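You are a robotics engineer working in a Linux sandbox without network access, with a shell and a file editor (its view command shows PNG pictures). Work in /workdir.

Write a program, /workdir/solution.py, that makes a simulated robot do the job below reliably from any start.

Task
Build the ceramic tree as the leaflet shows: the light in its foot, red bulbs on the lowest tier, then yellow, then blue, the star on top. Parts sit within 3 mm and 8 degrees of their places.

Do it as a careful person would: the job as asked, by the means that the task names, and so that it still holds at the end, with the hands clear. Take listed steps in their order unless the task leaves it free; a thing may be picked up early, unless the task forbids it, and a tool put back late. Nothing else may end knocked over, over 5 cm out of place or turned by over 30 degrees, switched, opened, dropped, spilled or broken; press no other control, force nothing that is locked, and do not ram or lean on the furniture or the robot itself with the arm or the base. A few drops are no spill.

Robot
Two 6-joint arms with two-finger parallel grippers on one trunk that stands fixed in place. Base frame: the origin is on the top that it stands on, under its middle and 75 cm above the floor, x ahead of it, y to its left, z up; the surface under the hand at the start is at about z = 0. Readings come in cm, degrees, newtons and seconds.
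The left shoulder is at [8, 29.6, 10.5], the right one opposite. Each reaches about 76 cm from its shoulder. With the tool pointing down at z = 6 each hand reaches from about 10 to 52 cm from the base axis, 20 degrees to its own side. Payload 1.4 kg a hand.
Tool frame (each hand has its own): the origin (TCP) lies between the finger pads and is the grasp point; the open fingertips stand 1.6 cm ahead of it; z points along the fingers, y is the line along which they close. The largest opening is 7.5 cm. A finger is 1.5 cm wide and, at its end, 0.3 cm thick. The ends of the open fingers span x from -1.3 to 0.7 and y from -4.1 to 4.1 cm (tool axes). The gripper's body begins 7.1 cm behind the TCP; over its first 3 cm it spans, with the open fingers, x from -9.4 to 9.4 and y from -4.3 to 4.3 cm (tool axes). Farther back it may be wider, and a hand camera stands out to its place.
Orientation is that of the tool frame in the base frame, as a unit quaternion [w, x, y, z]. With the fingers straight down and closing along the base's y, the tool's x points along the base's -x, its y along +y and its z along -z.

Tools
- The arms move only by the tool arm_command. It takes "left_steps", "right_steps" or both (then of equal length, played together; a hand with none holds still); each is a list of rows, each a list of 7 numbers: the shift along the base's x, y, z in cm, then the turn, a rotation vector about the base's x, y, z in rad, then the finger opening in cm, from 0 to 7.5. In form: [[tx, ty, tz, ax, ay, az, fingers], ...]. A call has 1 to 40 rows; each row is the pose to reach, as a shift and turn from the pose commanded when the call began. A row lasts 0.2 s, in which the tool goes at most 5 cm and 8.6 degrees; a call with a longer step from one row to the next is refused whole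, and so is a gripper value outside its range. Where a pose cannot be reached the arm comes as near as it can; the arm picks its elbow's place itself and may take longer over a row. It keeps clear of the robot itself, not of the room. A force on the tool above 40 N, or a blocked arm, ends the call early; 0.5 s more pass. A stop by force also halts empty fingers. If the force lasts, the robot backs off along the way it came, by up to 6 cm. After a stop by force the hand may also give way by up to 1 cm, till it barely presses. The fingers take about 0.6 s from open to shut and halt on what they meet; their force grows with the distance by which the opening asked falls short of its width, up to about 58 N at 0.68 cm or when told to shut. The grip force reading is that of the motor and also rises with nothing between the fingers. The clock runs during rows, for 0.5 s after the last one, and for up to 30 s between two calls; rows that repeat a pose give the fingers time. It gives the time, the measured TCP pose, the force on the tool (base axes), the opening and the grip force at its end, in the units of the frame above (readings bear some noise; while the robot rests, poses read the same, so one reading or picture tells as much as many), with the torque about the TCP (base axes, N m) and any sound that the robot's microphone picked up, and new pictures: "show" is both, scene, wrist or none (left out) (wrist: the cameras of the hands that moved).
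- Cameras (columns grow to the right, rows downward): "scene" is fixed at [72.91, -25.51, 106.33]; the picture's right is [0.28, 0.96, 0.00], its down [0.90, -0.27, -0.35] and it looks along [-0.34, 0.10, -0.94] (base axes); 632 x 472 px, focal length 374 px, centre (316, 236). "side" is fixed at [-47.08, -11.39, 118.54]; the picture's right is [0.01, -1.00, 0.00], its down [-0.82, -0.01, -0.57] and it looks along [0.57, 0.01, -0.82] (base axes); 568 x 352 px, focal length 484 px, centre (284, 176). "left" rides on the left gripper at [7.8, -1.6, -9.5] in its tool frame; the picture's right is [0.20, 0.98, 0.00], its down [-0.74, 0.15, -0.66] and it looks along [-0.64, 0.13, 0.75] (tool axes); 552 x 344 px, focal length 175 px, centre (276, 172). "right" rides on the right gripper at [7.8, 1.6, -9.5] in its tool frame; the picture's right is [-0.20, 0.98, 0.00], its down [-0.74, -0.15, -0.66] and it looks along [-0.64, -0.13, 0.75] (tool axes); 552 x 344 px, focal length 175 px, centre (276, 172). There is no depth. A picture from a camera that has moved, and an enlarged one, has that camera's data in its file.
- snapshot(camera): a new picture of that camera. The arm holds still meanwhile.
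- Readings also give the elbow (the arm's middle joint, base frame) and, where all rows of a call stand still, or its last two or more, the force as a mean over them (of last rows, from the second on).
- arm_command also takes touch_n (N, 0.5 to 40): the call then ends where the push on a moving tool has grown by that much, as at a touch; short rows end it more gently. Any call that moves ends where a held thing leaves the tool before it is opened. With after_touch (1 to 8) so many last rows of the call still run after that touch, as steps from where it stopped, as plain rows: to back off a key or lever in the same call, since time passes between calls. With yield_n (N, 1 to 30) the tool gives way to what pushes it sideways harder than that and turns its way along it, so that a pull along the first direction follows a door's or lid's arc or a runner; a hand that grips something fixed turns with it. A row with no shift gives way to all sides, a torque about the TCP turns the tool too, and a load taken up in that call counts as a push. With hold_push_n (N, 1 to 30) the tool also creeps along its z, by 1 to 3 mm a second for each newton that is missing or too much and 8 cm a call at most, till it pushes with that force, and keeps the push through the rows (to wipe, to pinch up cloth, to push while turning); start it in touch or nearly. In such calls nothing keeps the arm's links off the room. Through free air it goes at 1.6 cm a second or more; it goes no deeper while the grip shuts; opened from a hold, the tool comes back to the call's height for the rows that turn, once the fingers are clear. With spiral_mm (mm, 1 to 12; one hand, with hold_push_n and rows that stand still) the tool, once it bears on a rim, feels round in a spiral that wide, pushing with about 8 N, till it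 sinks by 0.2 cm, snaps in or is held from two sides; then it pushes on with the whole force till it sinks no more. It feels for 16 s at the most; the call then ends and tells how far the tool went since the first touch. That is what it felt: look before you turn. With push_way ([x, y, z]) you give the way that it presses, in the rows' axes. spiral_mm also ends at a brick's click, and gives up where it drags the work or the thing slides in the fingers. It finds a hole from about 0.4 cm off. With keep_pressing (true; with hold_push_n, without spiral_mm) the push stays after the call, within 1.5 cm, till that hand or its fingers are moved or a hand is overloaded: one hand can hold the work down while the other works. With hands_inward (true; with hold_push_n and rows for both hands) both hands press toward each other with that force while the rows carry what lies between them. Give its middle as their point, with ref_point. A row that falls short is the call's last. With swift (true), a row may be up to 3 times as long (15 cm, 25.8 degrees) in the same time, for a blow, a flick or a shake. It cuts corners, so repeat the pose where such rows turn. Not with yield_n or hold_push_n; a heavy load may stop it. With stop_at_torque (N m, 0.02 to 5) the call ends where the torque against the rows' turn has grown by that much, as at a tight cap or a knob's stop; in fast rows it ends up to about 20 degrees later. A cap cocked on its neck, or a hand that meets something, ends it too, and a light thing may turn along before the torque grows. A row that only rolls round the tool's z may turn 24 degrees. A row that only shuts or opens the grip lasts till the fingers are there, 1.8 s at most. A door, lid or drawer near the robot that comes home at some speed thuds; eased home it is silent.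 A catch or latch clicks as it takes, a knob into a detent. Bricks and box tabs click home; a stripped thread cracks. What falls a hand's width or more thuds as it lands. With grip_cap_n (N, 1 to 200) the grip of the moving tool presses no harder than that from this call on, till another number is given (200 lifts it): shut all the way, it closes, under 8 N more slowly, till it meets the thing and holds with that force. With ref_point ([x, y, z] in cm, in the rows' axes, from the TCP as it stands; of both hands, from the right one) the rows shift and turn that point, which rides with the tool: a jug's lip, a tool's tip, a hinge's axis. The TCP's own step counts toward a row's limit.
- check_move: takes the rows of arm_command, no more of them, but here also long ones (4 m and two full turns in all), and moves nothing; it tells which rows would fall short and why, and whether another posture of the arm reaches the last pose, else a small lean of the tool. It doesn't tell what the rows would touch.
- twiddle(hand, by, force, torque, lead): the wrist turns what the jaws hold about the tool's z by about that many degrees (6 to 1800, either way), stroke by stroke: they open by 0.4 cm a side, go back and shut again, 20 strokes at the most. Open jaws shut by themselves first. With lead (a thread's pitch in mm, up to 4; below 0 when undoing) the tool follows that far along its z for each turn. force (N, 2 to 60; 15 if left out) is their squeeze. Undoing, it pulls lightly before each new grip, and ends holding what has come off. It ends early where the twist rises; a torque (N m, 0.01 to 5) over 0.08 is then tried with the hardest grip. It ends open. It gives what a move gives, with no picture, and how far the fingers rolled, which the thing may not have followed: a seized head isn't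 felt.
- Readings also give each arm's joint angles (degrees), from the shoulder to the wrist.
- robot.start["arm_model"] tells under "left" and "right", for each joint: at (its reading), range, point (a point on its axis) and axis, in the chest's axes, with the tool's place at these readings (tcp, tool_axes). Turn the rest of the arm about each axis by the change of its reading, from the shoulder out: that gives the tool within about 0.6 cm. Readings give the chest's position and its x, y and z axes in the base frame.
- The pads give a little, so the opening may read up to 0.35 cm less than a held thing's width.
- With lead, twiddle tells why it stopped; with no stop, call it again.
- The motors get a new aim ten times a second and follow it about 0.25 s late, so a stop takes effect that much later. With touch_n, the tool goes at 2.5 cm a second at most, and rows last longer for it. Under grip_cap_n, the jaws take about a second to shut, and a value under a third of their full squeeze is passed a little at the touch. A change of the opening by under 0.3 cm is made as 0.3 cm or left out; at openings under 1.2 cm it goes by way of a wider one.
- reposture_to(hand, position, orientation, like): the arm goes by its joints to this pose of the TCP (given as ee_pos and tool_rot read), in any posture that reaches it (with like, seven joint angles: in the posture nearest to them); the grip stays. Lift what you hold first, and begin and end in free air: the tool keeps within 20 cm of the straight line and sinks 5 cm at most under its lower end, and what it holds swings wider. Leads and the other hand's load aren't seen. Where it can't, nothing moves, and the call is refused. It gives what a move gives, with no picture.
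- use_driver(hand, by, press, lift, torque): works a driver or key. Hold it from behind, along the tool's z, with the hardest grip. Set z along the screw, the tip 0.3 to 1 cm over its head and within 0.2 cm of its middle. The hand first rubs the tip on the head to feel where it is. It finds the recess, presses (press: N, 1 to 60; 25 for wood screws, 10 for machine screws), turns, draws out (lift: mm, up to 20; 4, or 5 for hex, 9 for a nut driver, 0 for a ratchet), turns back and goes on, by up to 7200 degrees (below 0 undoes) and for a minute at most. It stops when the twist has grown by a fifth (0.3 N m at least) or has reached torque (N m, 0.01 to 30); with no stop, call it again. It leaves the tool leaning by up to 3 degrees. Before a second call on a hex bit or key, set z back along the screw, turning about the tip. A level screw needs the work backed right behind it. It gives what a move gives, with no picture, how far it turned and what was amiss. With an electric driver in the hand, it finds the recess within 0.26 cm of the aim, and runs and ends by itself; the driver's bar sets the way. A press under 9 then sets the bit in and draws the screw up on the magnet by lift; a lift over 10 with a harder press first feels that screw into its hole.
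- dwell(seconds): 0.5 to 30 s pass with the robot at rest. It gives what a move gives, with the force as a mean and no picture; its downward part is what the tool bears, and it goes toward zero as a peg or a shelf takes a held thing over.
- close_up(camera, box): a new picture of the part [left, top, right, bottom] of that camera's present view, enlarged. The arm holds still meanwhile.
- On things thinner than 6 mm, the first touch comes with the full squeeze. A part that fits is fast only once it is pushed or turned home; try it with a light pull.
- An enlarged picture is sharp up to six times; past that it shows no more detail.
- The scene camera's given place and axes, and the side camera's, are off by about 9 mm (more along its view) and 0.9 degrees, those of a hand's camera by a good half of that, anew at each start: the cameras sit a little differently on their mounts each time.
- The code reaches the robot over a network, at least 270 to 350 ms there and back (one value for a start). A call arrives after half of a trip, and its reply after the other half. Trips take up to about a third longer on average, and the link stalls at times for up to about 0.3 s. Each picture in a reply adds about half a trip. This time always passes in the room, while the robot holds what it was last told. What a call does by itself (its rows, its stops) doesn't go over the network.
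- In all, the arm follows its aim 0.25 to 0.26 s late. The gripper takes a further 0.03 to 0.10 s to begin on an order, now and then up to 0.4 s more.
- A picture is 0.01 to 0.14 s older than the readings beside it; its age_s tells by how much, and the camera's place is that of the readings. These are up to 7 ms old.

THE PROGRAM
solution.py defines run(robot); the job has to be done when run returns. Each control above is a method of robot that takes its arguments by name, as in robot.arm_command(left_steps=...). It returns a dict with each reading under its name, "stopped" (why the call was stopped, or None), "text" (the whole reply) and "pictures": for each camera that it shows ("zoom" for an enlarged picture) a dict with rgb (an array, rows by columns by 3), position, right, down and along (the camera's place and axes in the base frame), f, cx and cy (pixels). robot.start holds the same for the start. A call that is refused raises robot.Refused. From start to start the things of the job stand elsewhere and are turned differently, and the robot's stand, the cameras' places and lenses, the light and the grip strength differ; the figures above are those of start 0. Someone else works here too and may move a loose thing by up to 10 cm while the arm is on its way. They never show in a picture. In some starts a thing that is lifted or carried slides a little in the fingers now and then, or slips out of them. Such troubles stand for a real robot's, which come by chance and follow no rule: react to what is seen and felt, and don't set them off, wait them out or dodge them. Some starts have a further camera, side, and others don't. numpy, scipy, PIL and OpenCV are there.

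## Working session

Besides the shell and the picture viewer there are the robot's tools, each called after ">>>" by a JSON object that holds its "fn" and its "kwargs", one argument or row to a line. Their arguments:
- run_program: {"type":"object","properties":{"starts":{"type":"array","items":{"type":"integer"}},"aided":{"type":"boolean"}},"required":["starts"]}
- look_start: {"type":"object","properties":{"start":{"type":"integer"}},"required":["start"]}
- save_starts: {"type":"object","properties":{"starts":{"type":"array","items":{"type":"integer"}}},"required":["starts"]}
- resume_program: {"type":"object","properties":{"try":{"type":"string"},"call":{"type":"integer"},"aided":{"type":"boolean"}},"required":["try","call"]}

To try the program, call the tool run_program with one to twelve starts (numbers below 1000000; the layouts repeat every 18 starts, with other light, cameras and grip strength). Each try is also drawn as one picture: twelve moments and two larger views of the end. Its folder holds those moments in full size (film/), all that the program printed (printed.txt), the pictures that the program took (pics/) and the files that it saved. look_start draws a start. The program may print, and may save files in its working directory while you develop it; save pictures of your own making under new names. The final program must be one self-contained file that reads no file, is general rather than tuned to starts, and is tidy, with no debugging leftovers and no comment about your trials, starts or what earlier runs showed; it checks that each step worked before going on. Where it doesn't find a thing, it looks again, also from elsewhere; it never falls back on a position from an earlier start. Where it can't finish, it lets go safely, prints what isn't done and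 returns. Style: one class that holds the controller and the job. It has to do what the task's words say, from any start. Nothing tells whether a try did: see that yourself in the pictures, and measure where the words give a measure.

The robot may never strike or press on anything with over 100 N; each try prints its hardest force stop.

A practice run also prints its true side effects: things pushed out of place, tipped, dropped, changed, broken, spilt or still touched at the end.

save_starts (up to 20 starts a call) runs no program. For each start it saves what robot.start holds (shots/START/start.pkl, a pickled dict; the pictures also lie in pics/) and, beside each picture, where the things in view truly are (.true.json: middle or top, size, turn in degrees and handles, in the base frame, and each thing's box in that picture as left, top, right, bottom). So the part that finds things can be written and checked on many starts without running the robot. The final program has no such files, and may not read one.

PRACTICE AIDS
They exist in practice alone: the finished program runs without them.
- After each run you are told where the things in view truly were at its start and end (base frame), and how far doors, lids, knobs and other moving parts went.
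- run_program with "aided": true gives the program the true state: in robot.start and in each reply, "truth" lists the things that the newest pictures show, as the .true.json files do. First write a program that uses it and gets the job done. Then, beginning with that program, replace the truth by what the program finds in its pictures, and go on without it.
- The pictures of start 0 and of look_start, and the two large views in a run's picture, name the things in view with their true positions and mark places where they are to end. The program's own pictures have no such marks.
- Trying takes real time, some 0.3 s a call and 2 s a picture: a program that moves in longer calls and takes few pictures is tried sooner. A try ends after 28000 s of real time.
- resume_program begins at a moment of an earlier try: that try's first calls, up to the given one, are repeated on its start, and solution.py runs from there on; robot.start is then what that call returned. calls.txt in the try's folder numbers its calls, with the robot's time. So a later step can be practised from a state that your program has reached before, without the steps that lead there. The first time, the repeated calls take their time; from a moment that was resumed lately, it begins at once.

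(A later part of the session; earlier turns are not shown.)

```bash
cd /workdir; cat dev/p8_hands.py dev/p9_job.py
```

```text
    # ------------------------------------------------------------ picking and placing

    def steer(self, arm, move, goal, look, tolerance):
        """Moves to the pose that goal() gives, if that is near and free, and corrects by sight till it is there."""
        for attempt in range(7):
            room = self.clearances(arm, solve_joints(arm.base, goal()[None]), arm.width).min()
            if room < -0.7 or length(twist_of(inverse(arm.pose) @ goal())[:3]) > 40 * DEG:
                break
            move(arm, goal())
            if not look():
                raise RuntimeError(f'the {arm.name} hand has lost sight of its work')
            miss = goal()[:3, 3] - arm.pose[:3, 3]
            if length(miss[:2]) < tolerance + 0.02 * attempt and abs(miss[2]) < 0.12 + tolerance + 0.04 * attempt:
                return
        self.relax(arm)
        raise RuntimeError(f'the {arm.name} arm does not come to its aim')

    def pick(self, arm, thing, tilt):
        """Takes a part, lifts it and sees how it sits in the fingers."""
        part, opening = thing.model, min(7.5, thing.model.width + GAPE)

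        def look():
            return self.look(arm, [thing], self.outline_points(thing), 1.2)

        for attempt in range(3):
            pose = self.world(thing)
            turns = self.turns_for(pose, part.period)
            poses = grasp(part, pose @ turn(2, turns), tilt)
            cost = self.strain(arm, poses, opening, self.top_of(thing), 3)
            cost += 0.3 * Rotation.from_matrix((inverse(arm.pose) @ poses)[:, :3, :3]).magnitude()
            if not np.isfinite(cost.min()):
                raise RuntimeError(f'the {thing.kind} cannot be gripped that way')
            self.nudge(thing, turns[cost.argmin()] * np.eye(6)[2])
            above = self.highest(arm, poses[cost.argmin()], 6)
            if attempt and length(twist_of(inverse(arm.pose) @ above) * (8, 8, 8, 1, 1, 1)) < 2.5:
                break
            self.travel(arm, above, opening)
            if not self.look(arm, [thing]) and not look():
                self.lose(thing)
                self.look(arm, [])
                raise RuntimeError(f'the {thing.kind} is not where it was')
        clear = self.top_of(thing)[2] - above[2, 3] + 7.4
        for move, height, tolerance in ((self.slide, clear, 0.3), (self.alight, 0.0, 0.13)):
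            self.steer(arm, move, lambda: self.highest(arm, grasp(part, self.world(thing), tilt), height), look,
                       tolerance)
        self.grip(arm, part.force)
        if not -0.5 < arm.width - part.width < 0.2 + 0.1 * part.width:
            self.release(arm, opening)
            raise RuntimeError(f'the fingers have missed the {thing.kind}')
        self.take_over(arm, thing)
        self.lift(arm, 6)
        look()

    def tug(self, leg):
        """Swivels or pulls a far tier by a socket of its rim."""
        arm, tier = leg.arm, leg.thing
        for _ in range(2):
            self.travel(arm, shift(*3 * Z - 4 * leg.away) @ tier.pose @ leg.hold, leg.opening)
            if not self.look(arm, [tier]):
                self.lose(tier)
                raise RuntimeError(f'the {tier.kind} is not where it was')
            if (fresh := self.tugging(tier)) and fresh.arm is arm and fresh.opening == leg.opening:
                leg = fresh
        self.steer(arm, self.slide, lambda: shift(*0.5 * Z - 2.2 * leg.away) @ tier.pose @ leg.hold,
                   lambda: self.look(arm, [tier], self.outline_points(tier), 1.2) or True, 0.2)
        advances = shift(*np.outer(leg.away, np.linspace(-2.2, 0, 8))) @ shift(z=-0.5 * leg.opening)
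        self.follow(arm, solve_joints(arm.base, advances @ tier.pose @ leg.hold), free=False)
        self.attempt(self.grip, arm, 30)
        if arm.width > leg.opening - 1.4:
            self.attempt(self.slide, arm, shift(*0.2 * leg.opening * Z + leg.stroke) @ arm.pose, 0.8, False)
        self.release(arm, leg.opening)
        self.lift(arm, 6)
        self.lose(tier)
        self.look(arm, [])

    def put(self, arm, station):
        """Brings the held part to a station, lets it go and sees that it sits; one let go aslant is sought anew."""
        thing, part, host = arm.held, arm.held.model, station.host
        keyed, error = part.keys > 1 and station.seat is not None, np.zeros(3)
        for attempt in range(8 if keyed else 5):
            if keyed or not attempt:
                seat = self.approach(arm, station, not attempt)
            height, push = self.lower(arm, host, seat, error)
            allowed = 0.45 - 0.05 * max(push, 0) if part.pegged else 0.2 + 0.1 * part.depth
            if height < (allowed + 0.03 * attempt if host else 1.0):
                break
            self.lift(arm, 1.2)
            self.loosen(thing, slack(part, 2, 0.04))
            error = np.r_[self.dice.normal(size=2) * 0.05 * (attempt // part.keys), 0]
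            if keyed:
                self.nudge(thing, part.period * np.eye(6)[2])
            elif part.pegged and height > part.depth - 0.4:
                error[:2] += self.misjudged(arm, height - part.depth + 0.07, attempt)
        else:
            raise RuntimeError(f'the {thing.kind} does not go into its place')
        self.hand_over(thing, host, seat)
        self.release(arm, part.width + part.parting)
        self.lift(arm, part.height - part.grip + 2)
        if 0.5 < seat[2, 2] < 0.9:
            return self.lose(thing)
        self.confirm(arm, thing, seat)
        thing.seat = station.seat

    def misjudged(self, arm, excess, attempt):
        """A guess at the eye's error, after a peg has met the rim by some excess higher than it was seen.

        The error lies along the line of sight; where that is level, the guesses go to and fro.
        """
        ray = self.world(arm.held)[:3, 3] - self.world(arm.camera)[:3, 3]
        way, slope = np.split(ray / length(ray[:2]), [2])
        felt = np.clip(-excess * slope / (slope ** 2 + 0.15), -0.2, 0.2)
        return way * (felt + (-1) ** attempt * (0.2 + 0.15 * (attempt // 2)) * np.exp(-(slope / 0.4) ** 2))

    def approach(self, arm, station, first):
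        """Brings the held part over a station, turned the handiest way; gives its seat there."""
        thing, part, host = arm.held, arm.held.model, station.host
        depth = part.depth if host else 0.0
        cost = self.seatings(arm, station)
        if not np.isfinite(cost.min()):
            raise RuntimeError(f'the {thing.kind} cannot be put down as it is held')
        seat = station.seats[cost.argmin()]
        if host and first and part.radius > 2.5:
            self.look_past(arm, host, shift(z=depth + 4) @ self.world(host) @ seat @ inverse(thing.pose))
        self.travel(arm, self.highest(arm, self.world(host) @ seat @ inverse(thing.pose), depth + 4))
        if host:
            self.behold(arm, self.work(thing, host), self.work_points(thing, host, seat))
        return seat

    def look_past(self, arm, host, pose):
        """Sees the host from a place beside a pose over it, where the wide part in the hand doesn't hide it."""
        camera, part = arm.camera, arm.held.model
        offsets = np.concatenate([turn(2, TURNS[::2])[:, :3, 0] * (part.radius + room) for room in (2, 5, 9)])
        dips = np.array([0, 20])[:, None] * DEG
        poses = shift(*offsets.T) @ pose @ turn(1, dips)
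        marks = apply(inverse(poses @ camera.pose), self.outline_points(host)[::5])
        hand = [(self.relation(camera, body)[0], body.solids) for body in (arm, arm.held)]
        free = cast(np.zeros(3), marks.reshape(-1, 3), hand)[0].reshape(marks.shape[:-1]) > length(marks)
        shown = free & in_frame(camera.picture, project(camera.picture, marks), 15)
        cost = self.strain(arm, poses, part.width, room=1.0, load=arm.held) + 0.3 * length(offsets) + 8 * dips
        cost -= 20 * shown.mean(-1)
        cost[shown.mean(-1) < 0.35] = np.inf
        if np.isfinite(cost.min()):
            self.travel(arm, poses.reshape(-1, 4, 4)[cost.argmin()])
            self.behold(arm, [host, arm.held], np.vstack([self.outline_points(host), self.outline_points(arm.held)]))

    def behold(self, arm, targets, points):
        """Makes sure of the held part and of its host, which is sought anew if it has gone."""
        if self.look(arm, targets, points, 3) or self.look(arm, targets):
            return
        if len(targets) > 1 and self.look(arm, targets[1:]):
            self.refind(targets[0])
        raise RuntimeError(f'the {arm.name} hand does not see its work')

    @staticmethod
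    def work(thing, host):
        """What has to show while a part is steered; a wide one hides its host."""
        return [host, thing] if host and thing.model.radius < 2.5 else [thing]

    def work_points(self, thing, host, seat):
        """What a picture has to hold while a part is steered to a seat."""
        around = apply(self.world(host) @ seat, [(x, y, thing.model.depth) for x in (-3, 3) for y in (-3, 3)])
        return np.vstack([self.outline_points(thing), around])

    def lower(self, arm, host, seat, error):
        """Steers the held part over a seat, allowing for an error of the eye, and lowers it.

        Gives the height above the seat at which it has come to a stand, and the force that it has met with.
        """
        thing = arm.held
        depth = thing.model.depth if host else 0.0

        def look():
            return self.look(arm, self.work(thing, host), self.work_points(thing, host, seat), 1.2) or host is None

        def height():
            return self.world(thing)[2, 3] - (self.world(host) @ seat)[2, 3]

        def hover():
            return shift(*Z * (depth + 0.45) - error) @ self.world(host) @ seat @ inverse(thing.pose)

        self.steer(arm, self.alight if host else self.slide, hover, look, 0.07 if host else 0.5)
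        self.probe(thing, host, seat, 'aligned')
        unloaded = arm.push
        self.slide(arm, shift(z=-height() - (0.2 if host else 0.5)) @ arm.pose, 0.3, free=False)
        if 0.3 < height() < depth - 0.55:
            self.slide(arm, shift(z=-height() - 0.5) @ arm.pose, 0.3, free=False)
        self.probe(thing, host, seat, 'down')
        return height(), arm.push - unloaded

    def confirm(self, arm, thing, seat):
        """Sees that a part just let go of sits where it should."""
        if not self.look(arm, [thing], self.outline_points(thing), 2) and not self.inspect(thing):
            self.lose(thing)
            raise RuntimeError(f'the {thing.kind} has not stayed in its place')
        self.probe(thing, thing.parent, seat, 'released')
        offset = twist_of(inverse(thing.pose) @ seat)
        if length(offset[:2]) > 7 * DEG or length(offset[3:]) > (0.4 if thing.parent else 1.0):
            raise RuntimeError(f'the {thing.kind} does not sit right')
        self.pin(thing, seat)

    # ------------------------------------------------------------ the job

    def refind(self, thing):
        """Seeks a host that is not where it was; a bare one is forgotten and found like any other part."""
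        root = self.root(thing)
        if not any(guest.seat is not None for guest in self.guests(root)):
            return self.lose(root)
        for double in [other for other in self.things if other.kind == root.kind and other is not root]:
            self.forget(double)
        self.loosen(root, self.resting_spread(root, 4.0, 30))
        for arm in self.arms:
            self.park(arm)
        for view in self.close_ups(thing, 2.5):
            self.locate(view, thing)
        self.inspect(thing)

    def close_ups(self, thing, zoom):
        """Enlarged pictures of a thing from the fixed cameras."""
        for camera in self.cameras:
            if camera.parent is None:
                middle = project(camera.picture, apply(inverse(camera.pose), [self.top_of(thing)]))[0]
                yield self.shoot(camera, middle, zoom)

    def empty_seats(self, kind, host_kind):
        host = self.one(host_kind)
        taken = [guest.seat for guest in self.guests(host) if guest.kind == kind] if host else []
        return [seat for seat in range(len(MODELS[host_kind].seats[kind])) if seat not in taken]

    def undone(self):
        return [step for step in STEPS if self.empty_seats(*step)]

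    def next_leg(self, kind, host):
        things = [arm.held for arm in self.arms if arm.held] or self.loose(kind)
        goals = [goal for seat in self.empty_seats(kind, host.kind)
                 for goal in self.stations(things[0].model, host, host.model.seats[kind][[seat]], seat)]
        return self.plan(things, goals)

    def advance(self, kind, host_kind):
        """Carries one part one leg of its way toward a seat of this step."""
        host = self.one(host_kind)
        for arm in self.arms:
            if arm.held and arm.held.kind != kind:
                return self.set_aside(arm)
        if host is None or not self.loose(kind):
            self.missed = kind if host else host_kind
            return self.search(self.missed)
        if host_kind == 'foot' and not any(arm.held for arm in self.arms):
            self.square_up(host)
        leg = self.resiting(host) or self.clearing(kind) or self.next_leg(kind, host)
        if leg is None or leg.cost > 2 * LEG and leg.thing.kind == kind:
            if pull := self.tugging(self.loose(kind)[0]):
                return self.tug(pull)
        leg = leg or self.making_way(kind, host)
        if leg is None:
            self.look_anew(kind)
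            raise LookupError(f'no {kind} can be brought to its place')
        leg.thing.failures += 1
        if leg.arm.held is None:
            self.pick(leg.arm, leg.thing, leg.tilt)
        self.put(leg.arm, leg.station)
        leg.thing.failures -= 1

    def bystanders(self, kind, spots):
        """The loose parts of other kinds that lie near some spots, the nearest first; none while a hand is full."""
        if any(arm.held for arm in self.arms):
            return []
        others = [(length(spots - self.world(thing)[:3, 3]).min() - thing.model.radius, thing)
                  for other in set(KIT[1:]) - {kind} for thing in self.loose(other)]
        return [thing for distance, thing in sorted(others, key=lambda pair: pair[0]) if distance < 18]

    def removal(self, thing, spots):
        """The leg that takes a part well away from some spots, or None."""
        stops, present = self.stops(thing), length(spots - self.world(thing)[:3, 3]).min()
        for stop in stops:
            distance = length(spots - (self.world(stop.host) @ stop.seats[0])[:3, 3]).min()
            stop.onward = max(0.0, 22 - distance) ** 2 / 5 if distance > present + 3 else np.inf
        return cheapest(self.legs(thing, stops)) if stops else None

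    def clearing(self, kind):
        """Before a tier goes on, the leg that takes away a loose part which the grown tree would hem in, or None."""
        foot = self.one('foot')
        for other in self.bystanders(kind, foot.pose[None, :3, 3]) if kind.endswith('tier') else ():
            present = self.first_grips(other).min()
            foot.solids = foot.model.solids + GROWN_TREE
            hemmed = self.first_grips(other).min() > present + LEG
            foot.solids = foot.model.solids
            if hemmed and other.failures < 2 and (leg := self.removal(other, foot.pose[None, :3, 3])):
                return leg
        return None

    def making_way(self, kind, host):
        """The leg that takes away a loose part which keeps those of a kind from their seats, or None."""
        spots = np.array([self.world(thing)[:3, 3] for thing in self.loose(kind) + [host]])
        for other in self.bystanders(kind, spots)[:5]:
            self.things.remove(other)
            blocks = self.next_leg(kind, host) is not None
            self.things.append(other)
            if blocks and (leg := self.removal(other, spots)):
                return leg
        return None

    def look_anew(self, kind):
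        """Forgets the loose parts of a kind and looks at their places from close by, in case they were misread."""
        for thing in [thing for thing in self.loose(kind) if thing.parent not in self.arms]:
            point = self.top_of(thing)
            arm = self.visit(point, (20, 26, 34))
            self.lose(thing)
            if arm:
                self.look(arm, [], [point], 3 + 2 * thing.model.radius)

    def resiting(self, foot):
        """The leg that takes a bare foot from an unhandy place to one where the hands get all around the tree."""
        if foot.parent or self.guests(foot) or foot.failures > 1 or any(arm.held for arm in self.arms):
            return None
        present = self.unhandiness(foot.pose[:2, 3]).min()
        if present < LEG:
            return None
        stops = self.stops(foot)
        for stop in stops:
            unhandiness = self.unhandiness(stop.seats[0, :2, 3]).min()
            stop.onward = unhandiness if unhandiness < present - LEG / 2 else np.inf
        return cheapest(self.legs(foot, stops))

    def recover(self):
        """Gets the hands free after a step that went wrong; a part that keeps failing may have been misread."""
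        for arm in self.arms:
            if self.has_lost(arm):
                self.lose(arm.held)
                self.release(arm, 3.0)
            if self.clearances(arm, arm.joints[None], arm.width, arm.held).min() < 2:
                self.lift(arm, 4)
        for thing in [thing for thing in self.things if thing.parent is None and thing.failures > 3]:
            self.lose(thing)

    def audit(self):
        """Looks the finished tree over; a bulb or the star that is gone from it has to be put in again."""
        pegs = [(thing, thing.sightings) for thing in self.things if thing.model.pegged and thing.seat is not None]
        for arm in self.arms:
            self.park(arm)
        for view in self.close_ups(self.one('medium tier'), 4):
            self.study(view)
        for thing, sightings in pegs:
            if thing.sightings == sightings and self.inspect(thing) is False:
                self.lose(thing)

    def attempt(self, step, *arguments):
        """Runs a step; gives the trouble that has cut it short, or None."""
        try:
            step(*arguments)
        except (RuntimeError, LookupError, ValueError, self.robot.Refused) as trouble:
            print(f'Trouble: {trouble}.')
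            return trouble
        return None

    def work_through(self):
        """Does the steps that are left, recovering from mishaps as long as there is some progress."""
        patience = PATIENCE
        while self.undone() and patience > 0:
            seated = sum(thing.seat is not None for thing in self.things)
            trouble = self.attempt(self.advance, *self.undone()[0])
            if trouble:
                self.attempt(self.recover)
            patience -= 8 if isinstance(trouble, LookupError) else 2 if trouble else 1
            if sum(thing.seat is not None for thing in self.things) > seated:
                patience = PATIENCE

    def set_aside(self, arm):
        """Puts what a hand still holds in a free place."""
        stops = self.stops(arm.held)
        costs = [self.seatings(arm, stop).min() for stop in stops]
        if not np.isfinite(costs).any():
            raise LookupError(f'there is no place for the {arm.held.kind}')
        self.put(arm, stops[np.argmin(costs)])

    def set_down(self, arm):
        """Lowers what a hand still holds straight down till it touches, and lets it go there."""
        drop = self.outline_points(arm.held)[:, 2].min() + 0.3
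        self.attempt(lambda: self.follow(arm, self.line(arm, shift(z=-drop) @ arm.pose, 0.5), False, touch_n=8))
        self.lose(arm.held)
        self.release(arm, arm.width + GAPE)
        self.lift(arm, 5)

    def build(self):
        """The whole job; it ends with the hands empty and clear, and tells what is left undone."""
        self.attempt(self.explore)
        self.work_through()
        if not self.undone():
            self.attempt(self.audit)
            self.work_through()
        for arm in self.arms:
            for way in (self.set_aside, self.set_down):
                if arm.held:
                    self.attempt(way, arm)
            self.attempt(self.park, arm)
        for kind, host_kind in self.undone():
            print(f'Not done: {len(self.empty_seats(kind, host_kind))} x {kind} on the {host_kind}.')
        if not self.undone():
            print('The tree is built.')


def run(robot):
    TreeBuilder(robot).build()
```

```bash
cd /workdir; cat dev/p1_geom.py
```

```text
"""Builds the ceramic tree of the leaflet with two soft arms and their cameras.

Every part is a set of convex solids whose outline is fitted to the pictures.  One
Kalman filter holds the places of the parts together with the errors of the arms and
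cameras, so that a held part can be steered into its seat by sight.  Lengths are in cm.
"""
import itertools
from types import SimpleNamespace

import cv2
import numpy as np
from scipy.spatial import ConvexHull
from scipy.spatial.transform import Rotation

DEG = np.pi / 180
Z = np.array([0.0, 0.0, 1.0])


# ---------------------------------------------------------------- rigid motions

def shift(x=0.0, y=0.0, z=0.0):
    """Translations as 4x4 matrices; the arguments may be arrays."""
    place = np.stack(np.broadcast_arrays(x, y, z), -1)
    out = np.tile(np.eye(4), place.shape[:-1] + (1, 1))
    out[..., :3, 3] = place
    return out


def turn(axis, angle):
    """Rotations about axis 0, 1 or 2 as 4x4 matrices; the angle may be an array."""
    a, b = (axis + 1) % 3, (axis + 2) % 3
    out = np.tile(np.eye(4), np.shape(angle) + (1, 1))
    out[..., a, a] = out[..., b, b] = np.cos(angle)
    out[..., b, a] = np.sin(angle)
    out[..., a, b] = -np.sin(angle)
    return out


def inverse(pose):
    out = pose.copy()
    out[..., :3, :3] = np.swapaxes(pose[..., :3, :3], -1, -2)
    out[..., :3, 3:] = -out[..., :3, :3] @ pose[..., :3, 3:]
    return out


def apply(pose, points):
    """Points (n, 3) carried by one pose or by each of many."""
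    return np.asarray(points, float) @ np.swapaxes(pose[..., :3, :3], -1, -2) + pose[..., None, :3, 3]


def motion(twist):
    """The pose of a rotation vector followed by a translation."""
    out = shift(*twist[3:])
    out[:3, :3] = Rotation.from_rotvec(twist[:3]).as_matrix()
    return out


def twist_of(pose):
    return np.r_[Rotation.from_matrix(pose[:3, :3]).as_rotvec(), pose[:3, 3]]


def adjoint(pose):
    """Carries a twist from the pose's own frame into the outer one."""
    out = np.kron(np.eye(2), pose[:3, :3])
    out[3:, :3] = np.cross(pose[:3, 3], pose[:3, :3].T).T
    return out


def length(vectors):
    return np.linalg.norm(vectors, axis=-1)


def wrap(angle, period=2 * np.pi):
    return (angle + period / 2) % period - period / 2


def yaw_of(pose):
    return np.arctan2(pose[..., 1, 0], pose[..., 0, 0])


def attitude(heading, tilt):
    """The tool pointing down, then tilted toward the heading; its camera trails behind."""
    return turn(2, heading) @ turn(1, np.pi - np.asarray(tilt))


# ---------------------------------------------------------------- arm kinematics

UPPER_ARM, FOREARM, FOREARM_RISE, WRIST = 26.4, 24.5, 6.0, 7.4
SHOULDER, FLANGE = (2.0, 0.0, 10.5), (16.63, 0.0, -4.4)
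JOINT_RANGE = np.array([[-145, -60, 27, -88, -88, -118], [145, 118, 160, 88, 88, 118]]) * DEG
JOINT_AXES = ((2, 1), (1, 1), (1, 1), (1, 1), (2, -1), (0, 1))
JOINT_LAG = np.array([0.2, 0.38, 0.46, 0.32, 0.27, 0.26]) * DEG
STIFFNESS, MOST_GIVE = np.array([8000, 8000, 8000, 1000, 1000, 1000]), 7 * DEG


def links(base, joints):
    """Frames of the six joints and of the tool, shaped (..., 7, 4, 4)."""
    steps = (base, shift(*SHOULDER), shift(z=UPPER_ARM) @ turn(1, -np.pi / 2),
             shift(FOREARM, 0, FOREARM_RISE), shift(WRIST), shift())
    frames, frame = [], np.eye(4)
    for k, (step, (axis, sign)) in enumerate(zip(steps, JOINT_AXES)):
        frame = frame @ step @ turn(axis, sign * joints[..., k])
        frames.append(frame)
    frames.append(frame @ shift(*FLANGE) @ turn(1, np.pi / 2))
    return np.stack(frames, -3)


def tool_pose(base, joints):
    return links(base, joints)[..., 6, :, :]


def solve_joints(base, pose):
    """Elbow-up joint angles for tool poses; a pose out of reach gives a straight elbow."""
    flange = inverse(base) @ pose @ turn(1, -np.pi / 2) @ inverse(shift(*FLANGE))
    centre = flange[..., :3, 3]
    swing = np.arctan2(centre[..., 1], centre[..., 0])
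    local = turn(2, -swing) @ flange
    side = -np.arcsin(np.clip(local[..., 1, 0], -1, 1))
    pitch = np.arctan2(-local[..., 2, 0], local[..., 0, 0])
    rest = turn(2, side) @ turn(1, -pitch) @ local
    out = length(centre[..., :2]) - WRIST * np.cos(pitch) - SHOULDER[0]
    up = centre[..., 2] + WRIST * np.sin(pitch) - SHOULDER[2]
    span, lower = np.hypot(out, up), np.hypot(FOREARM, FOREARM_RISE)

    def corner(a, b, opposite):
        return np.arccos(np.clip((a * a + b * b - opposite * opposite) / (2 * a * b), -1, 1))

    shoulder = np.arctan2(out, up) - corner(UPPER_ARM, span, lower)
    elbow = np.pi - corner(UPPER_ARM, lower, span) + np.arctan2(FOREARM_RISE, FOREARM)
    wrist = wrap(pitch - shoulder - elbow + np.pi / 2)
    return np.stack([swing, shoulder, elbow, wrist, side, np.arctan2(rest[..., 2, 1], rest[..., 1, 1])], -1)


def give(base, joints, weight):
    """The angles by which the joints' commands have to lead for the arm to bear a weight in newtons."""
    frames = links(base, joints)
    levers = [sign * np.cross(frames[..., k, :3, axis], frames[..., 6, :3, 3] - frames[..., k, :3, 3])[..., 2]
              for k, (axis, sign) in enumerate(JOINT_AXES)]
    return weight * np.stack(levers, -1) / STIFFNESS


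def joint_margin(joints):
    return np.minimum(joints - JOINT_RANGE[0], JOINT_RANGE[1] - joints).min(-1)


def spaced(base, path, step, angle):
    """Joint angles along a path such that the tool goes at most step cm and that angle between two.

    Long steps are eased in and out, and a nearly straight elbow slows them, lest the arm sway.
    """
    run = np.r_[0, np.cumsum(abs(np.diff(path, axis=0)).max(1) + 1e-9)]
    marks = np.linspace(0, run[-1], 20 + int(run[-1] / (2 * DEG)))
    joints = np.stack([np.interp(marks, run, column) for column in np.transpose(path)], 1)
    poses = tool_pose(base, joints)
    moves = inverse(poses[:-1]) @ poses[1:]
    effort = np.max([length(moves[:, :3, 3]) / step, Rotation.from_matrix(moves[:, :3, :3]).magnitude() / angle,
                     abs(np.diff(joints[:, 2])) / (step * min(2.5 * DEG, 0.06 * joints[:, 2].min()))], 0)
    effort, ramp = np.r_[0, np.cumsum(effort + 1e-9)], max(step / 1.2, 1)
    counts = 1 + np.arange(int(effort[-1] + ramp))
    pace = np.r_[0, np.cumsum(np.minimum(np.minimum(counts, counts[::-1]), ramp))]
    marks = np.interp(pace / pace[-1] * effort[-1], effort, marks)
    return np.stack([np.interp(marks, run, column) for column in np.transpose(path)], 1)


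# ---------------------------------------------------------------- convex solids

def solid(corners, paint=None, blur=0.02, axis=None):
    """The hull of some corners.  A painted solid's outline is tracked, true to within blur.

    axis is the (x, y) of the upright line about which a round solid looks the same when turned.
    """
    corners = np.asarray(corners, float)
    centre = (corners.min(0) + corners.max(0)) / 2
    planes = np.unique(ConvexHull(corners).equations.round(5), axis=0)
    return SimpleNamespace(corners=corners, planes=planes, centre=centre, paint=paint, blur=blur, axis=axis,
                           radius=length(corners - centre).max())


def lathe(profile, paint=None, blur=0.02, at=(0.0, 0.0), sides=28):
    """A solid of revolution about z from (radius, height) pairs."""
    angles = (np.arange(sides) + 0.5) * 2 * np.pi / sides
    grow = np.sqrt(2) if sides == 4 else 1 + (np.pi / sides) ** 2 / 3
    return solid([(at[0] + r * grow * np.cos(a), at[1] + r * grow * np.sin(a), z)
                  for r, z in profile for a in angles], paint, blur, None if sides == 4 else at)


def disc(radius, z, paint, blur=0.02, **shape):
    return lathe([(radius, z - 0.01), (radius, z)], paint, blur, **shape)


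def box(xs, ys, zs, paint=None, blur=0.02):
    return solid(list(itertools.product(xs, ys, zs)), paint, blur)


def rod(start, end, radius):
    cube = np.array(list(itertools.product((-0.6, 0.6), repeat=3)))
    ball = radius * np.vstack([cube, np.eye(3), -np.eye(3)])
    return solid(np.vstack([ball + start, ball + end]))


def cast(eye, rays, scene):
    """How far along each ray the first solid of the scene [(pose, solids)] lies, and its paint."""
    depth, paint = np.full(len(rays), np.inf), np.full(len(rays), '', object)
    units = rays / length(rays)[:, None]
    for pose, solids in scene:
        origin, local = (eye - pose[:3, 3]) @ pose[:3, :3], units @ pose[:3, :3]
        for piece in solids:
            toward = piece.centre - origin
            near = np.flatnonzero(toward @ toward - (local @ toward) ** 2 < piece.radius ** 2)
            if not len(near):
                continue
            slope = local[near] @ piece.planes[:, :3].T
            reach = -(piece.planes[:, :3] @ origin + piece.planes[:, 3]) / np.where(slope == 0, 1e-12, slope)
            enter = np.where(slope < 0, reach, -np.inf).max(1)
            hit = (enter > 0) & (enter < np.where(slope < 0, np.inf, reach).min(1)) & (enter < depth[near])
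            depth[near[hit]], paint[near[hit]] = enter[hit], piece.paint
    return depth, paint


# ---------------------------------------------------------------- outlines in pictures

# Weights on red, green and blue that make a paint brighter than what lies around it.
PAINTS = {'red': (1.0, -1.25, 0.0), 'yellow': (0.5, 0.4, -1.5), 'blue': (-0.7, -0.3, 1.1),
          'green': (-1.2, 1.2, 0.0), 'white': (0.0, 0.0, 1.0), 'dark': (-0.45, -0.35, -0.2),
          'grey': (-1.2, 0.0, 1.6), 'crease': (0.6, 0.9, 0.5), 'finger': (-0.45, -0.35, -0.2)}
# Pixels by which a glossy paint's edge shows inside its true outline.
SHEEN = {'red': 0.5, 'yellow': 0.5, 'blue': 0.35, 'dark': 0.35, 'white': -0.1}


def project(picture, points):
    """Pixels of points given in the camera's frame."""
    return picture['f'] * points[..., :2] / np.maximum(points[..., 2:], 1e-3) + (picture['cx'], picture['cy'])


def unproject(picture, pixels):
    flat = (np.asarray(pixels, float) - (picture['cx'], picture['cy'])) / picture['f']
    return np.concatenate([flat, np.ones_like(flat[..., :1])], -1)


def in_frame(picture, pixels, border=0.0):
    size = np.array(picture['rgb'].shape[1::-1])
    return ((pixels > border) & (pixels < size - border)).all(-1)


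def sample(image, pixels):
    """Bilinear look-up at an (n, m, 2) array of pixels."""
    return cv2.remap(image, (pixels - 0.5).astype(np.float32), None, cv2.INTER_LINEAR,
                     borderMode=cv2.BORDER_REPLICATE)


def outline(picture, pose, solids, scene):
    """The visible outline of painted solids at a pose; pose and scene are in the camera's frame."""
    rows = []
    for number, piece in enumerate(solids):
        corners = apply(pose, piece.corners)
        if piece.paint is None or corners[:, 2].min() < 1:
            continue
        pixels = project(picture, corners)
        first = cv2.convexHull(pixels.astype(np.float32), returnPoints=False)[:, 0]
        second = np.roll(first, -1)
        sides = pixels[second] - pixels[first]
        run = np.r_[0, np.cumsum(length(sides))]
        count = int(np.clip(run[-1] / 5, 8, 70))
        along = (np.arange(count) + 0.5) * run[-1] / count
        k = np.searchsorted(run, along) - 1
        share = (along - run[k]) / (run[k + 1] - run[k])
        point = piece.corners[first[k]] + share[:, None] * (piece.corners[second[k]] - piece.corners[first[k]])
        normal = sides[k, ::-1] * (1, -1) / length(sides[k])[:, None]
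        lever = point[:, :2] if piece.axis is None else np.tile(piece.axis, (count, 1))
        rows.append(np.c_[point, normal, np.full(count, number), lever])
    rows = np.vstack(rows) if rows else np.empty((0, 8))
    paint = np.array([piece.paint for piece in solids], object)[rows[:, 5].astype(int)]
    points = apply(pose, rows[:, :3])
    pixels = project(picture, points)
    beside = pixels + rows[:, 3:5] * np.maximum(1.0, 0.06 * picture['f'] / points[:, 2:])
    depth, behind = cast(np.zeros(3), unproject(picture, beside), scene + [(pose, solids)])
    free = depth - length(points) > np.where(behind == 'finger', 1.0, -0.25)
    keep = in_frame(picture, pixels, 3) & free & ((behind != paint) | (paint == 'crease'))
    unsigned = (paint == 'crease') | ((paint == 'white') & np.equal(behind, None))
    # Blue glaze mirrors the table; before a tier it shows best by not being green.
    mirroring = np.outer((paint == 'blue') & (behind == 'green'), PAINTS['green'])[keep]
    rows, paint = rows[keep], paint[keep]
    return SimpleNamespace(points=rows[:, :3], normals=rows[:, 3:5], levers=rows[:, 6:], pixels=pixels[keep],
                           paint=paint, scale=picture['f'] / points[keep, 2], unsigned=unsigned[keep],
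                           blur=np.array([piece.blur for piece in solids])[rows[:, 5].astype(int)],
                           weights=np.array([PAINTS[p] for p in paint]).reshape(-1, 3) - mirroring / 2)


def find_edges(image, edge, reach):
    """For each outline point the offset in pixels of the best step along its normal, and its height."""
    steps = np.arange(-np.ceil(reach.max()) - 2, np.ceil(reach.max()) + 2.1, 0.5)
    along = edge.normals[:, ::-1] * (1, -1)
    places = edge.pixels[:, None] + edge.normals[:, None] * steps[:, None]
    colours = sum(sample(image, places + side * along[:, None]) for side in (-1, 0, 1)) / 3
    profile = np.einsum('nkc,nc->nk', colours, edge.weights)
    fall = profile[:, :-4] - profile[:, 4:]
    fall[edge.unsigned] = abs(fall[edge.unsigned])
    steps = steps[2:-2]
    peak = (fall[:, 1:-1] >= fall[:, :-2]) & (fall[:, 1:-1] >= fall[:, 2:])
    best = (np.sqrt(np.maximum(fall[:, 1:-1], 0)) * peak
            * np.exp(-0.7 * (steps[1:-1] / reach[:, None]) ** 2)).argmax(1) + 1
    before, height, after = (fall[np.arange(len(best)), best + k] for k in (-1, 0, 1))
    fine = np.clip(0.5 * (before - after) / np.minimum(before - 2 * height + after, -1e-6), -0.5, 0.5)
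    return steps[best] + 0.5 * fine + [SHEEN.get(paint, 0) for paint in edge.paint], height


def edge_rates(picture, pose, edge, directions=None):
    """Pixels by which each outline point moves along its normal per unit twist of the body."""
    directions = edge.normals if directions is None else np.tile(directions, (len(edge.points), 1))
    points = apply(pose, edge.points)
    pull = np.c_[directions, -(directions * points[:, :2]).sum(1) / points[:, 2]] * edge.scale[:, None]
    pull = pull @ pose[:3, :3]
    spin = edge.levers[:, 0] * pull[:, 1] - edge.levers[:, 1] * pull[:, 0]
    return np.c_[np.cross(edge.points, pull)[:, :2], spin, pull]


def sweep_outline(picture, pose, spread, solids, scene, planes):
    """Tries poses on a grid within the spread (a covariance); gives the best and its score.

    planes keeps the smoothed colour planes of the picture from one call to the next.
    """
    edge = outline(picture, pose, solids, scene)
    if len(edge.points) < 10:
        return pose, 0.0
    values, vectors = np.linalg.eigh(spread)
    root = vectors * np.sqrt(np.maximum(values, 0))
    flow = np.stack([edge_rates(picture, pose, edge, way) @ root for way in np.eye(2)], 1)
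    values, vectors = np.linalg.eigh(np.einsum('nia,nib->ab', flow, flow) / len(flow))
    root, flow, sigma = root @ vectors, flow @ vectors, np.sqrt(np.maximum(values, 1e-9))
    finest = 1.4 ** np.round(np.log(max(1.0, 0.13 * edge.scale.mean())) / np.log(1.4))
    centre, limits = np.zeros(6), np.where(sigma > 0.1 * sigma[-1], 3.6 * sigma, 0)
    while True:
        step = finest
        while np.prod(2 * np.floor(limits / step) + 1) > 5000:
            step *= 1.4
        counts = (limits / step).astype(int)
        grid = centre + (np.indices(2 * counts + 1).reshape(6, -1).T - counts) * step / sigma
        grid = grid[(grid ** 2).sum(1) < max(14, centre @ centre + 1)]
        total, count = np.zeros(len(grid)), 6.0
        for paint in set(edge.paint):
            if (paint, step) not in planes:
                plane = picture['rgb'].astype(np.float32) @ np.float32(PAINTS[paint])
                planes[paint, step] = cv2.GaussianBlur(plane, (0, 0), 0.6 * step)
            some = np.flatnonzero(edge.paint == paint)
            some = some[::1 + len(some) // 60]
            places = edge.pixels[some, None] + np.swapaxes(flow[some] @ grid.T, 1, 2)
            inner, outer = (sample(planes[paint, step], places + side * step * edge.normals[some, None])
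                            for side in (-1.4, 1.4))
            total += np.tanh(np.where(edge.unsigned[some, None], abs(inner - outer), inner - outer) / 50).sum(0)
            count += len(some)
        score = total / count - 0.01 * (grid ** 2).sum(1)
        centre, limits = grid[score.argmax()], np.minimum(limits, 1.2 * step)
        if step == finest:
            return pose @ motion(root @ centre), score.max()


def fit_outline(picture, pose, expected, spread, solids, scene):
    """Refines a pose on the picture's edges, held by a prior (expected pose, covariance).

    Gives the pose, the picture's information matrix on it, the share of the outline that
    met an edge and the number of outline points; None where too little of it is in view.
    """
    image = cv2.GaussianBlur(picture['rgb'].astype(np.float32), (0, 0), 0.6)
    for width in (0.3, 0.18, 0.1, 0.06):
        edge = outline(picture, pose, solids, scene)
        if len(edge.points) < 10:
            return None
        noise = np.hypot(0.35, edge.blur * edge.scale)
        reach = 1.0 + np.hypot(width, 2 * edge.blur) * edge.scale
        offsets, height = find_edges(image, edge, reach)
        rates, start = edge_rates(picture, pose, edge), twist_of(inverse(expected) @ pose)
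        step = np.zeros(6)
        for tolerance in (reach / 2, reach / 4 + noise, 1.5 * noise, 1.5 * noise):
            weight = np.clip(height / 20, 0, 1) / noise ** 2 / (1 + ((offsets - rates @ step) / tolerance) ** 2) ** 2
            information = 0.25 * (rates.T * weight) @ rates
            pull = 0.25 * (rates.T * weight) @ (offsets + rates @ start)
            step = spread @ np.linalg.solve(np.eye(6) + information @ spread, pull) - start
        pose = pose @ motion(step)
    met = (abs(offsets - rates @ step) < 2.5 * noise) & (height > 10)
    return SimpleNamespace(pose=pose, information=information, count=len(met),
                           share=np.average(met, weights=np.where(edge.unsigned, 0.4, 1.0)))
```

```bash
cd /workdir; cat dev/p2_things.py
```

```text
def square_turn(picture, pose, scene):
    """By how much the foot's square spigot is turned from a pose; None where the picture doesn't tell.

    For each turn the faint slopes of brightness are summed along the top, the base and the corner of each side.
    """
    scale, yaws = picture['f'] / length(pose[:3, 3]), np.arange(240) * 1.5 * DEG
    if scale < 7:
        return None
    edges = np.linspace([(2.2, -1.9, 5.52), (2.28, -2, 4), (2.23, 2.23, 4.1)],
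                        [(2.2, 1.9, 5.52), (2.28, 2, 4), (2.23, 2.23, 5.3)], 17, axis=1)
    points = apply(pose @ turn(2, yaws), edges.reshape(-1, 3)).reshape(-1, 3)
    pixels = project(picture, points).reshape(len(yaws), 3, -1, 2)
    shown = in_frame(picture, pixels, 3) & (cast(np.zeros(3), points, scene)[0] > length(points)).reshape(-1, 3, 17)
    facing = turn(2, yaws)[:, :3, 0] @ inverse(pose)[:3, 3] > 2.28
    shown[:, 1:] &= np.c_[facing, facing | np.roll(facing, -60)][..., None]
    spans = pixels[:, :, -1:] - pixels[:, :, :1]
    along = spans / length(spans)[..., None]
    across = along[..., ::-1] * (1, -1)
    shade = cv2.GaussianBlur(np.log(np.float32(picture['rgb']).sum(2) + 30), (0, 0), max(0.6, 0.035 * scale))
    slopes = np.stack(np.gradient(shade)[::-1], -1) * max(1, scale / 20)
    slopes, best = np.float32(slopes / (length(slopes)[..., None] + 0.03)), 0
    for offset in np.linspace(-0.12, 0.12, 7) * scale:
        met = sample(slopes, (pixels + offset * across).reshape(-1, 17, 2)).reshape(pixels.shape) * shown[..., None]
        best = np.maximum(best, abs((met * across).sum(-1).mean(-1)) - abs((met * along).sum(-1)).mean(-1))
    score = (best ** 2 * length(spans)[..., 0] / scale).reshape(4, -1, 3).sum((0, 2))
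    angle = yaws[score.argmax()]
    rivals = abs(wrap(yaws[:len(score)] - angle, QUARTER)) > 12.5 * DEG
    return wrap(angle, QUARTER) if score.max() > max(1, 2 * score[rivals].max()) else None


def colour_masks(rgb):
    """Where each of the parts' colours shows."""
    red, green, blue = cv2.split(cv2.GaussianBlur(rgb.astype(np.float32), (0, 0), 0.7))
    return {'green': (green > 1.06 * red + 2) & (green > blue),
            'white': (blue > 0.78 * red) & (blue > 100) & (red > 0.95 * green),
            'yellow': (blue < 0.45 * green) & (green > 0.62 * red) & (red > 80),
            'red': (red > 1.75 * green) & (red > 75),
            'blue': (blue > 1.25 * red + 4) & (blue > 1.1 * green + 4)}


def white_balance(rgb):
    """Gains that give the table's wood its usual colour."""
    pixels = rgb.reshape(-1, 3)[::7].astype(float)
    wood = pixels[(pixels[:, 0] > 1.12 * pixels[:, 1]) & (pixels[:, 0] > 1.5 * pixels[:, 2]) & (pixels[:, 0] > 80)]
    return (190, 158, 111) / np.median(wood, 0) if len(wood) > 500 else np.ones(3)


def blobs(mask):
    """The convex outlines of a mask's patches, largest first."""
    closed = cv2.morphologyEx(mask.astype(np.uint8), cv2.MORPH_CLOSE, np.ones((3, 3)))
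    _, labels, stats, _ = cv2.connectedComponentsWithStats(closed)
    for label in 1 + np.argsort(-stats[1:, 4])[:40]:
        left, top, width, height, area = stats[label]
        if area >= 14:
            inside = np.argwhere(labels[top:top + height, left:left + width] == label)[:, ::-1] + (left, top)
            yield hull_of((hull_of(inside)[:, None] + [(0, 0.5), (1, 0.5), (0.5, 0), (0.5, 1)]).reshape(-1, 2))


def hull_of(pixels):
    return cv2.convexHull(np.float32(pixels))[:, 0]


def middle_of(hull):
    moments = cv2.moments(hull)
    return np.float32([moments['m10'], moments['m01']]) / max(moments['m00'], 1e-9)


def likeness(first, second):
    """The overlap of two convex outlines laid middle on middle, from 0 to 1."""
    common = cv2.intersectConvexConvex(first - middle_of(first), second - middle_of(second))[0]
    return common / (cv2.contourArea(first) + cv2.contourArea(second) - common)


# ---------------------------------------------------------------- the things

SPIGOT, SOCKET_TOP, PEG, BOARD_TOP = 1.6, 1.76, 1.07, 1.7
WALL, TABLE_DEPTH = 21.0, 80.0
GAPE = 1.6
QUARTER = np.pi / 2
TURNS = np.arange(24) * np.pi / 12
LYING = turn(2, TURNS) @ shift(z=0.6) @ turn(1, QUARTER) @ shift(z=-1.8)


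def model(solids, colour=None, **traits):
    """A kind of thing.  Traits of a part: the height of the fingertips on it (grip), its width
    and the force there, how deep it goes into its seat, the turn after which it looks the same
    (period), how many such turns have to be tried till it fits (keys), the poses in which it is
    found (rests) and those in which it is put on the table (lays).  Its bulk is the size of the
    marks by which it is known in a picture."""
    corners = np.vstack([piece.corners for piece in solids])
    tinted = [piece.corners for piece in solids if piece.paint in (colour, 'crease' if colour == 'green' else 'grey')]
    traits = {'weight': 0.0, 'period': 0, 'keys': 1, 'parting': GAPE, 'pegged': False, 'seats': {},
              'rests': shift()[None], 'lays': traits.get('rests', shift()[None]), **traits}
    radius = length(corners[:, :2]).max()
    return SimpleNamespace(solids=solids, corners=corners, colour=colour, tinted=np.vstack(tinted) if colour else None,
                           height=corners[:, 2].max(), radius=radius, bulk=radius if colour else 0.3, **traits)


def spigot(half, foot, paint='crease'):
    top = foot + SPIGOT
    return [lathe([(half, foot), (half, top - 0.25), (half - 0.25, top)], paint, 0.05, sides=4),
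            disc(half + 0.03, top - 0.28, paint, 0.05, sides=4)]


def tier(profile, half, ring, phase, weight, bulb_kind, next_kind):
    top = profile[-1][1]
    places = ring * np.c_[np.cos(phase + TURNS[::6]), np.sin(phase + TURNS[::6])]
    solids = [lathe([(profile[0][0] - 0.35, 0)] + profile, 'green', 0.1)] + spigot(half, top)
    for at in places:
        solids += [lathe([(0.772, 0.26), (0.772, SOCKET_TOP - 0.04), (0.73, SOCKET_TOP - 0.01)], 'white', at=at),
                   disc(0.286, SOCKET_TOP, 'dark', at=at)]
    return model(solids, 'green', grip=top + 0.45, width=2 * half, force=40, weight=weight, depth=SPIGOT,
                 period=QUARTER, rests=turn(2, TURNS[:6]), sockets=np.c_[places, np.zeros(4)],
                 seats={bulb_kind: shift(*places.T, SOCKET_TOP - PEG), next_kind: shift(z=[top])})


def tip():
    """The tree's tip.  Its sixteen boughs don't tell which way the square socket beneath them is turned."""
    bough = [(middle + r * np.cos(a), r * np.sin(a), z) for a in TURNS[::2]
             for middle, r, z in ((2.5, 0.45, 0), (2.52, 0.51, 0.5), (1.82, 0.4, 1.8))]
    solids = [solid(apply(turn(2, k * QUARTER / 4), bough), 'green', 0.03) for k in range(16)]
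    solids += [lathe([(2.5, 0), (1.9, 1.8)]), lathe([(2.18, 1.9), (1.16, 3.47)], 'green', 0.05),
               lathe([(0.875, 3.47), (0.875, 5.02), (0.8, 5.1)], 'crease'), disc(0.31, 5.11, 'dark')]
    return model(solids, 'green', grip=4.05, width=1.78, force=30, depth=SPIGOT, period=QUARTER / 4, keys=4,
                 seats={'star': shift(z=[4.1])})


def peg(colour):
    return lathe([(0.157, 0), (0.239, 0.17), (0.239, PEG)], colour)


def bulb(colour):
    return model([peg(colour), lathe([(0.59, PEG), (0.6, 2.25), (0.475, 2.85), (0.097, 3.7)], colour, 0.03)], colour,
                 grip=PEG + 0.55, width=1.2, force=20, depth=PEG, parting=0.6, pegged=True,
                 rests=np.concatenate([shift()[None], LYING]), lays=LYING)


def star(plane):
    solids = [peg('yellow'), lathe([(0.51, 1.0), (0.51, 2.5)], 'yellow')]
    for angle in np.arange(5) * 72 * DEG:
        kite = [(r * np.sin(angle + side), 3.04 + r * np.cos(angle + side))
                for r, side in ((0, 0), (1.95, 0), (0.91, -36 * DEG), (0.91, 36 * DEG))]
        solids.append(solid(apply(plane, [(x, y, z) for x, z in kite for y in (-0.385, 0.385)]), 'yellow', 0.03))
    return model(solids, 'yellow', grip=2.65, width=0.8, force=20, depth=1.0, period=np.pi, pegged=True,
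                 rests=shift(z=BOARD_TOP - 1.0) @ turn(2, TURNS[:12]), lays=[])


def fallen(part, leans, slants, **traits):
    """A part as it lies after a fall, leaning by some degrees; laid down at a small slant, it gets up by itself."""
    rests, lays = (np.concatenate([turn(2, turns) @ shift(z=-apply(pose, part.corners)[:, 2].min()) @ pose
                                   for pose in turn(1, np.array(angles) * DEG)])
                   for angles, turns in ((leans, TURNS), (slants, TURNS[::2])))
    return SimpleNamespace(**{**vars(part), 'rests': rests, 'lays': lays, **traits})


def board():
    """The peg board; the star's hole is its origin."""
    holes = np.array([(0, 0)] + list(itertools.product(4.6 + 3.7 * np.arange(4), (-3.7, 0, 3.7))))
    return model([box((-2.6, 18.3), (-5.7, 5.7), (0, BOARD_TOP))]
                 + [disc(0.29, BOARD_TOP + 0.01, 'dark', 0.03, at=at) for at in holes], holes=holes)


def leaflet():
    """The leaning sheet with its green drawings, and the wall behind it."""
    sheet = turn(1, 32 * DEG)
    drawings = np.array([(-5.2, 22.5, 2.1), (-15.1, 21.2, 2.0), (15.1, 13.0, 2.3), (5.0, 12.4, 2.0), (-5.1, 11.8, 2.2),
                         (-15.1, 11.2, 2.0), (15.1, 2.8, 1.9), (-5.1, 4.2, 2.2), (-15.2, 4.5, 3.3)])
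    face = apply(sheet, list(itertools.product([0], (-21, 21), (0, 29.7))))
    solids = [solid(np.vstack([face, [(17, -21, 0), (17, 21, 0)]])), box((WALL, 60), (-200, 200), (0, 200))]
    solids += [solid(apply(sheet @ shift(-0.05, y, z) @ turn(1, QUARTER), disc(r, 0, None).corners), 'green', 0.3)
               for y, z, r in drawings]
    paper = list(itertools.product([0], (-19.7, -10.3, 0, 10.3, 19.7), (2.5, 12, 21))) + [(0, 5, 6.5), (0, 5, 24.5)]
    return model(solids, green=apply(sheet, np.c_[np.zeros(9), drawings[:, :2]]), white=apply(sheet, paper),
                 neither=np.vstack([apply(sheet, [(0, 15, 22)]), [(-2, y, 0) for y in range(-18, 19, 9)]]))


MODELS = {
    'foot': model([lathe([(6.62, 0), (6.62, 1.18)]), lathe([(6.62, 1.18), (4.3, 2.15)], 'white'),
                   lathe([(4.3, 2.15), (3.9, 4.0)], 'dark'), disc(3.9, 4.01, 'crease', 0.05),
                   disc(1.58, 5.61, 'crease', 0.05)] + spigot(2.28, 4.0, None), 'white',
                  grip=4.45, width=4.56, force=50, weight=10.0, depth=0, period=QUARTER, rests=turn(2, TURNS[:6:2]),
                  seats={'light': shift(z=[4.4]), 'large tier': shift(z=[4.0])}),
    'light': model([lathe([(1.5, 0), (1.5, 2.08)], 'grey'), disc(1.5, 2.09, 'crease'),
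                    lathe([(0.8, 2.08), (0.65, 2.27), (0.1, 2.6)], 'yellow', 0.05)], 'white',
                   grip=1.55, width=3.0, force=25, depth=1.2),
    'large tier': tier([(6.87, 0.36), (5.92, 2.0), (4.42, 4.4)], 1.79, 7.19, QUARTER / 2, 3.5,
                       'red bulb', 'medium tier'),
    'medium tier': tier([(5.49, 0.28), (4.76, 1.8), (3.41, 4.0)], 1.39, 5.79, 0, 2.1,
                        'yellow bulb', 'small tier'),
    'small tier': tier([(4.19, 0.25), (3.52, 1.8), (2.51, 3.6)], 1.03, 4.49, QUARTER / 2, 1.1,
                       'blue bulb', 'tip'),
    'tip': tip(),
    'red bulb': bulb('red'), 'yellow bulb': bulb('yellow'), 'blue bulb': bulb('blue'),
    'star': star(shift()), 'board': board(), 'leaflet': leaflet()}

# A fallen tip shows its plain underside; a star stands on two points, or lies flat and is gripped by two.
PLAIN_TIP = [lathe([(2.87, 0), (2.95, 0.5), (1.1, 3.47)], 'green', 0.1), lathe([(0.875, 3.4), (0.875, 5.1)], 'green')]
FALLEN = [('light', fallen(MODELS['light'], [90, 180], [35, 90])),
          ('small tier', fallen(MODELS['small tier'], [128], [50])),
          ('tip', fallen(MODELS['tip'], [115], [47], solids=PLAIN_TIP)),
          ('star', fallen(MODELS['star'], [72, 144], [72])),
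          ('star', fallen(star(turn(2, QUARTER)), [90], [90], width=3.7, grip=3.1))]

GROWN_TREE = [lathe([(7.9, 4), (7.9, 8.4), (5.2, 16.8), (2.0, 25)], sides=12)]

# The leaflet's steps: which kind of part goes onto which.
STEPS = [(guest, host) for host in MODELS for guest in MODELS[host].seats]
KIT = ['foot'] + [guest for guest, host in STEPS for _ in MODELS[host].seats[guest]]


# ---------------------------------------------------------------- the robot's shape

# A finger by stations along it: z, x of its front and back edge, thickness.
FINGER = np.array([(1.21, 0.74, -0.28, 0.28), (1.0, 0.72, -0.55, 0.32), (-0.05, 0.7, -1.7, 0.53),
                   (-1.44, 0.74, -2.84, 0.76), (-5.4, 0.73, -6.04, 2.42)])
PINCH = np.array([0.15, 0.0, 0.8])
GRIPPER = [box((-9.4, 0.8), (-4.6, 4.6), (-8.5, -5.4)), rod((-4.4, 0, -9), (-4.4, 0, -19), 3.6)]
LIMBS = [[lathe([(5.0, 0), (5.0, 14)], sides=8)], [rod((0, 0, 0), (0, 0, UPPER_ARM), 4.2)],
         [rod((0, 0, 0), (4, 0, FOREARM_RISE), 4.2), rod((4, 0, FOREARM_RISE), (FOREARM, 0, FOREARM_RISE), 3.8)],
         [rod((0, 0, 0), (WRIST, 0, 0), 4.5)]]
STAND = [lathe([(4.8, 0), (4.8, 5.5)], sides=12), rod((0, 0, 5), (-19, 0, 59), 2.8),
         rod((-16, -4, 68), (-16, 4, 68), 7.0)] + [box((2.4, 9.6), (y - 10, y + 10), (0, 0.6)) for y in (-30, 30)]

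# The arms keep this far from the stand and from each other's base.
KEEP_OUT = STAND + [lathe([(6.0, 0), (6.0, 7.5)], sides=12), rod((0, 0, 5), (-19, 0, 59), 4.0)]
PLINTH = [lathe([(11.5, 0), (11.5, 12)], sides=12)]


def fingers(opening):
    return [solid([(x, side * (opening / 2 + y), z) for z, front, back, thickness in stations
                   for x in (front, back) for y in (0.028 - 0.043 * z, thickness)], 'finger', blur)
            for side in (-1, 1) for stations, blur in ((FINGER[:4], 0.02), (FINGER[3:], 0.05))]


def hand_balls(opening, lens):
    """Balls (x, y, z, radius) that cover the hand, the bulky parts with some room to spare."""
    finger = [(0.6, 1.07, 0.14), (-0.2, 1.07, 0.14), (0.55, 0.55, 0.2), (-0.85, 0.5, 0.2), (0.45, -0.05, 0.27),
              (-1.45, -0.1, 0.27), (0.35, -1.44, 0.4), (-1.05, -1.44, 0.4), (-2.45, -1.44, 0.4), (0.1, -3.0, 0.8),
              (-1.7, -3.2, 0.8), (-3.5, -3.2, 0.8), (-0.2, -4.8, 1.2), (-2.6, -4.8, 1.2), (-5.0, -4.9, 1.2)]
    return np.array([(x, side * (opening / 2 + r), z, r) for x, z, r in finger for side in (-1, 1)]
                    + [(x, y, -7.0, 2.1) for x in (-7.9, -4.4, -0.7) for y in (-3.2, 0, 3.2)]
                    + [(-4.4, 0, z, 4.6) for z in (-10.5, -14, -18)]
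                    + [(*(lens + (1.25, 0, -2.4)), 1.6)] + [(x, lens[1] * x / 8, -12.4, 1.2) for x in (2, 4.5, 7)])


def limb_balls(frames):
    """Centres of balls of 5.5 cm radius along the upper arm, the forearm, the wrist and its motor."""
    return np.concatenate([apply(frames[:, 1], np.outer((12, 19, UPPER_ARM), Z)),
                           apply(frames[:, 2], [(x, 0, FOREARM_RISE) for x in (4, 11, 18, FOREARM)]),
                           apply(frames[:, 4], np.outer((0, 4.5), Z))], 1)


def part_balls(part):
    """Balls that fill a part, in its own frame."""
    radius = min(part.radius, 1.2)
    reach = part.radius - radius
    rings = [(r * np.cos(a), r * np.sin(a), radius, radius)
             for r, angles in ((reach, TURNS[::2]), (reach / 2, TURNS[::4])) if r > 0.5 for a in angles]
    return np.array(rings + [(0, 0, z, radius) for z in (radius, part.height - radius)])


def gaps(centres, radii, pose, solids, horizon):
    """For each row of balls the least gap to some solids, up to the horizon."""
    local = apply(inverse(pose), centres)
    least = np.full(local.shape[:-1], float(horizon))
    for piece in solids:
        rough = length(local - piece.centre) - piece.radius - radii
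        near = rough < least
        if near.any():
            exact = (local[near] @ piece.planes[:, :3].T + piece.planes[:, 3]).max(1) - radii[near.nonzero()[-1]]
            least[near] = np.minimum(least[near], np.maximum(rough[near], exact))
    return least.min(-1)


def grasp(part, pose, tilt):
    """The tool's poses on a part at some poses, tilted from the part's axis about the line along which it closes."""
    tips = np.array([(x, 0, z) for z, *edges, _ in FINGER[:3] for x in edges])
    hold = attitude(0, tilt) @ shift(*-PINCH)
    tool = pose @ shift(z=part.grip - apply(hold, tips)[..., 2].min(-1)) @ hold
    floor = np.maximum(apply(pose, part.corners)[..., 2].min(-1), 0) + 0.25
    return shift(z=np.maximum(floor - apply(tool, tips)[..., 2].min(-1), 0)) @ tool
```

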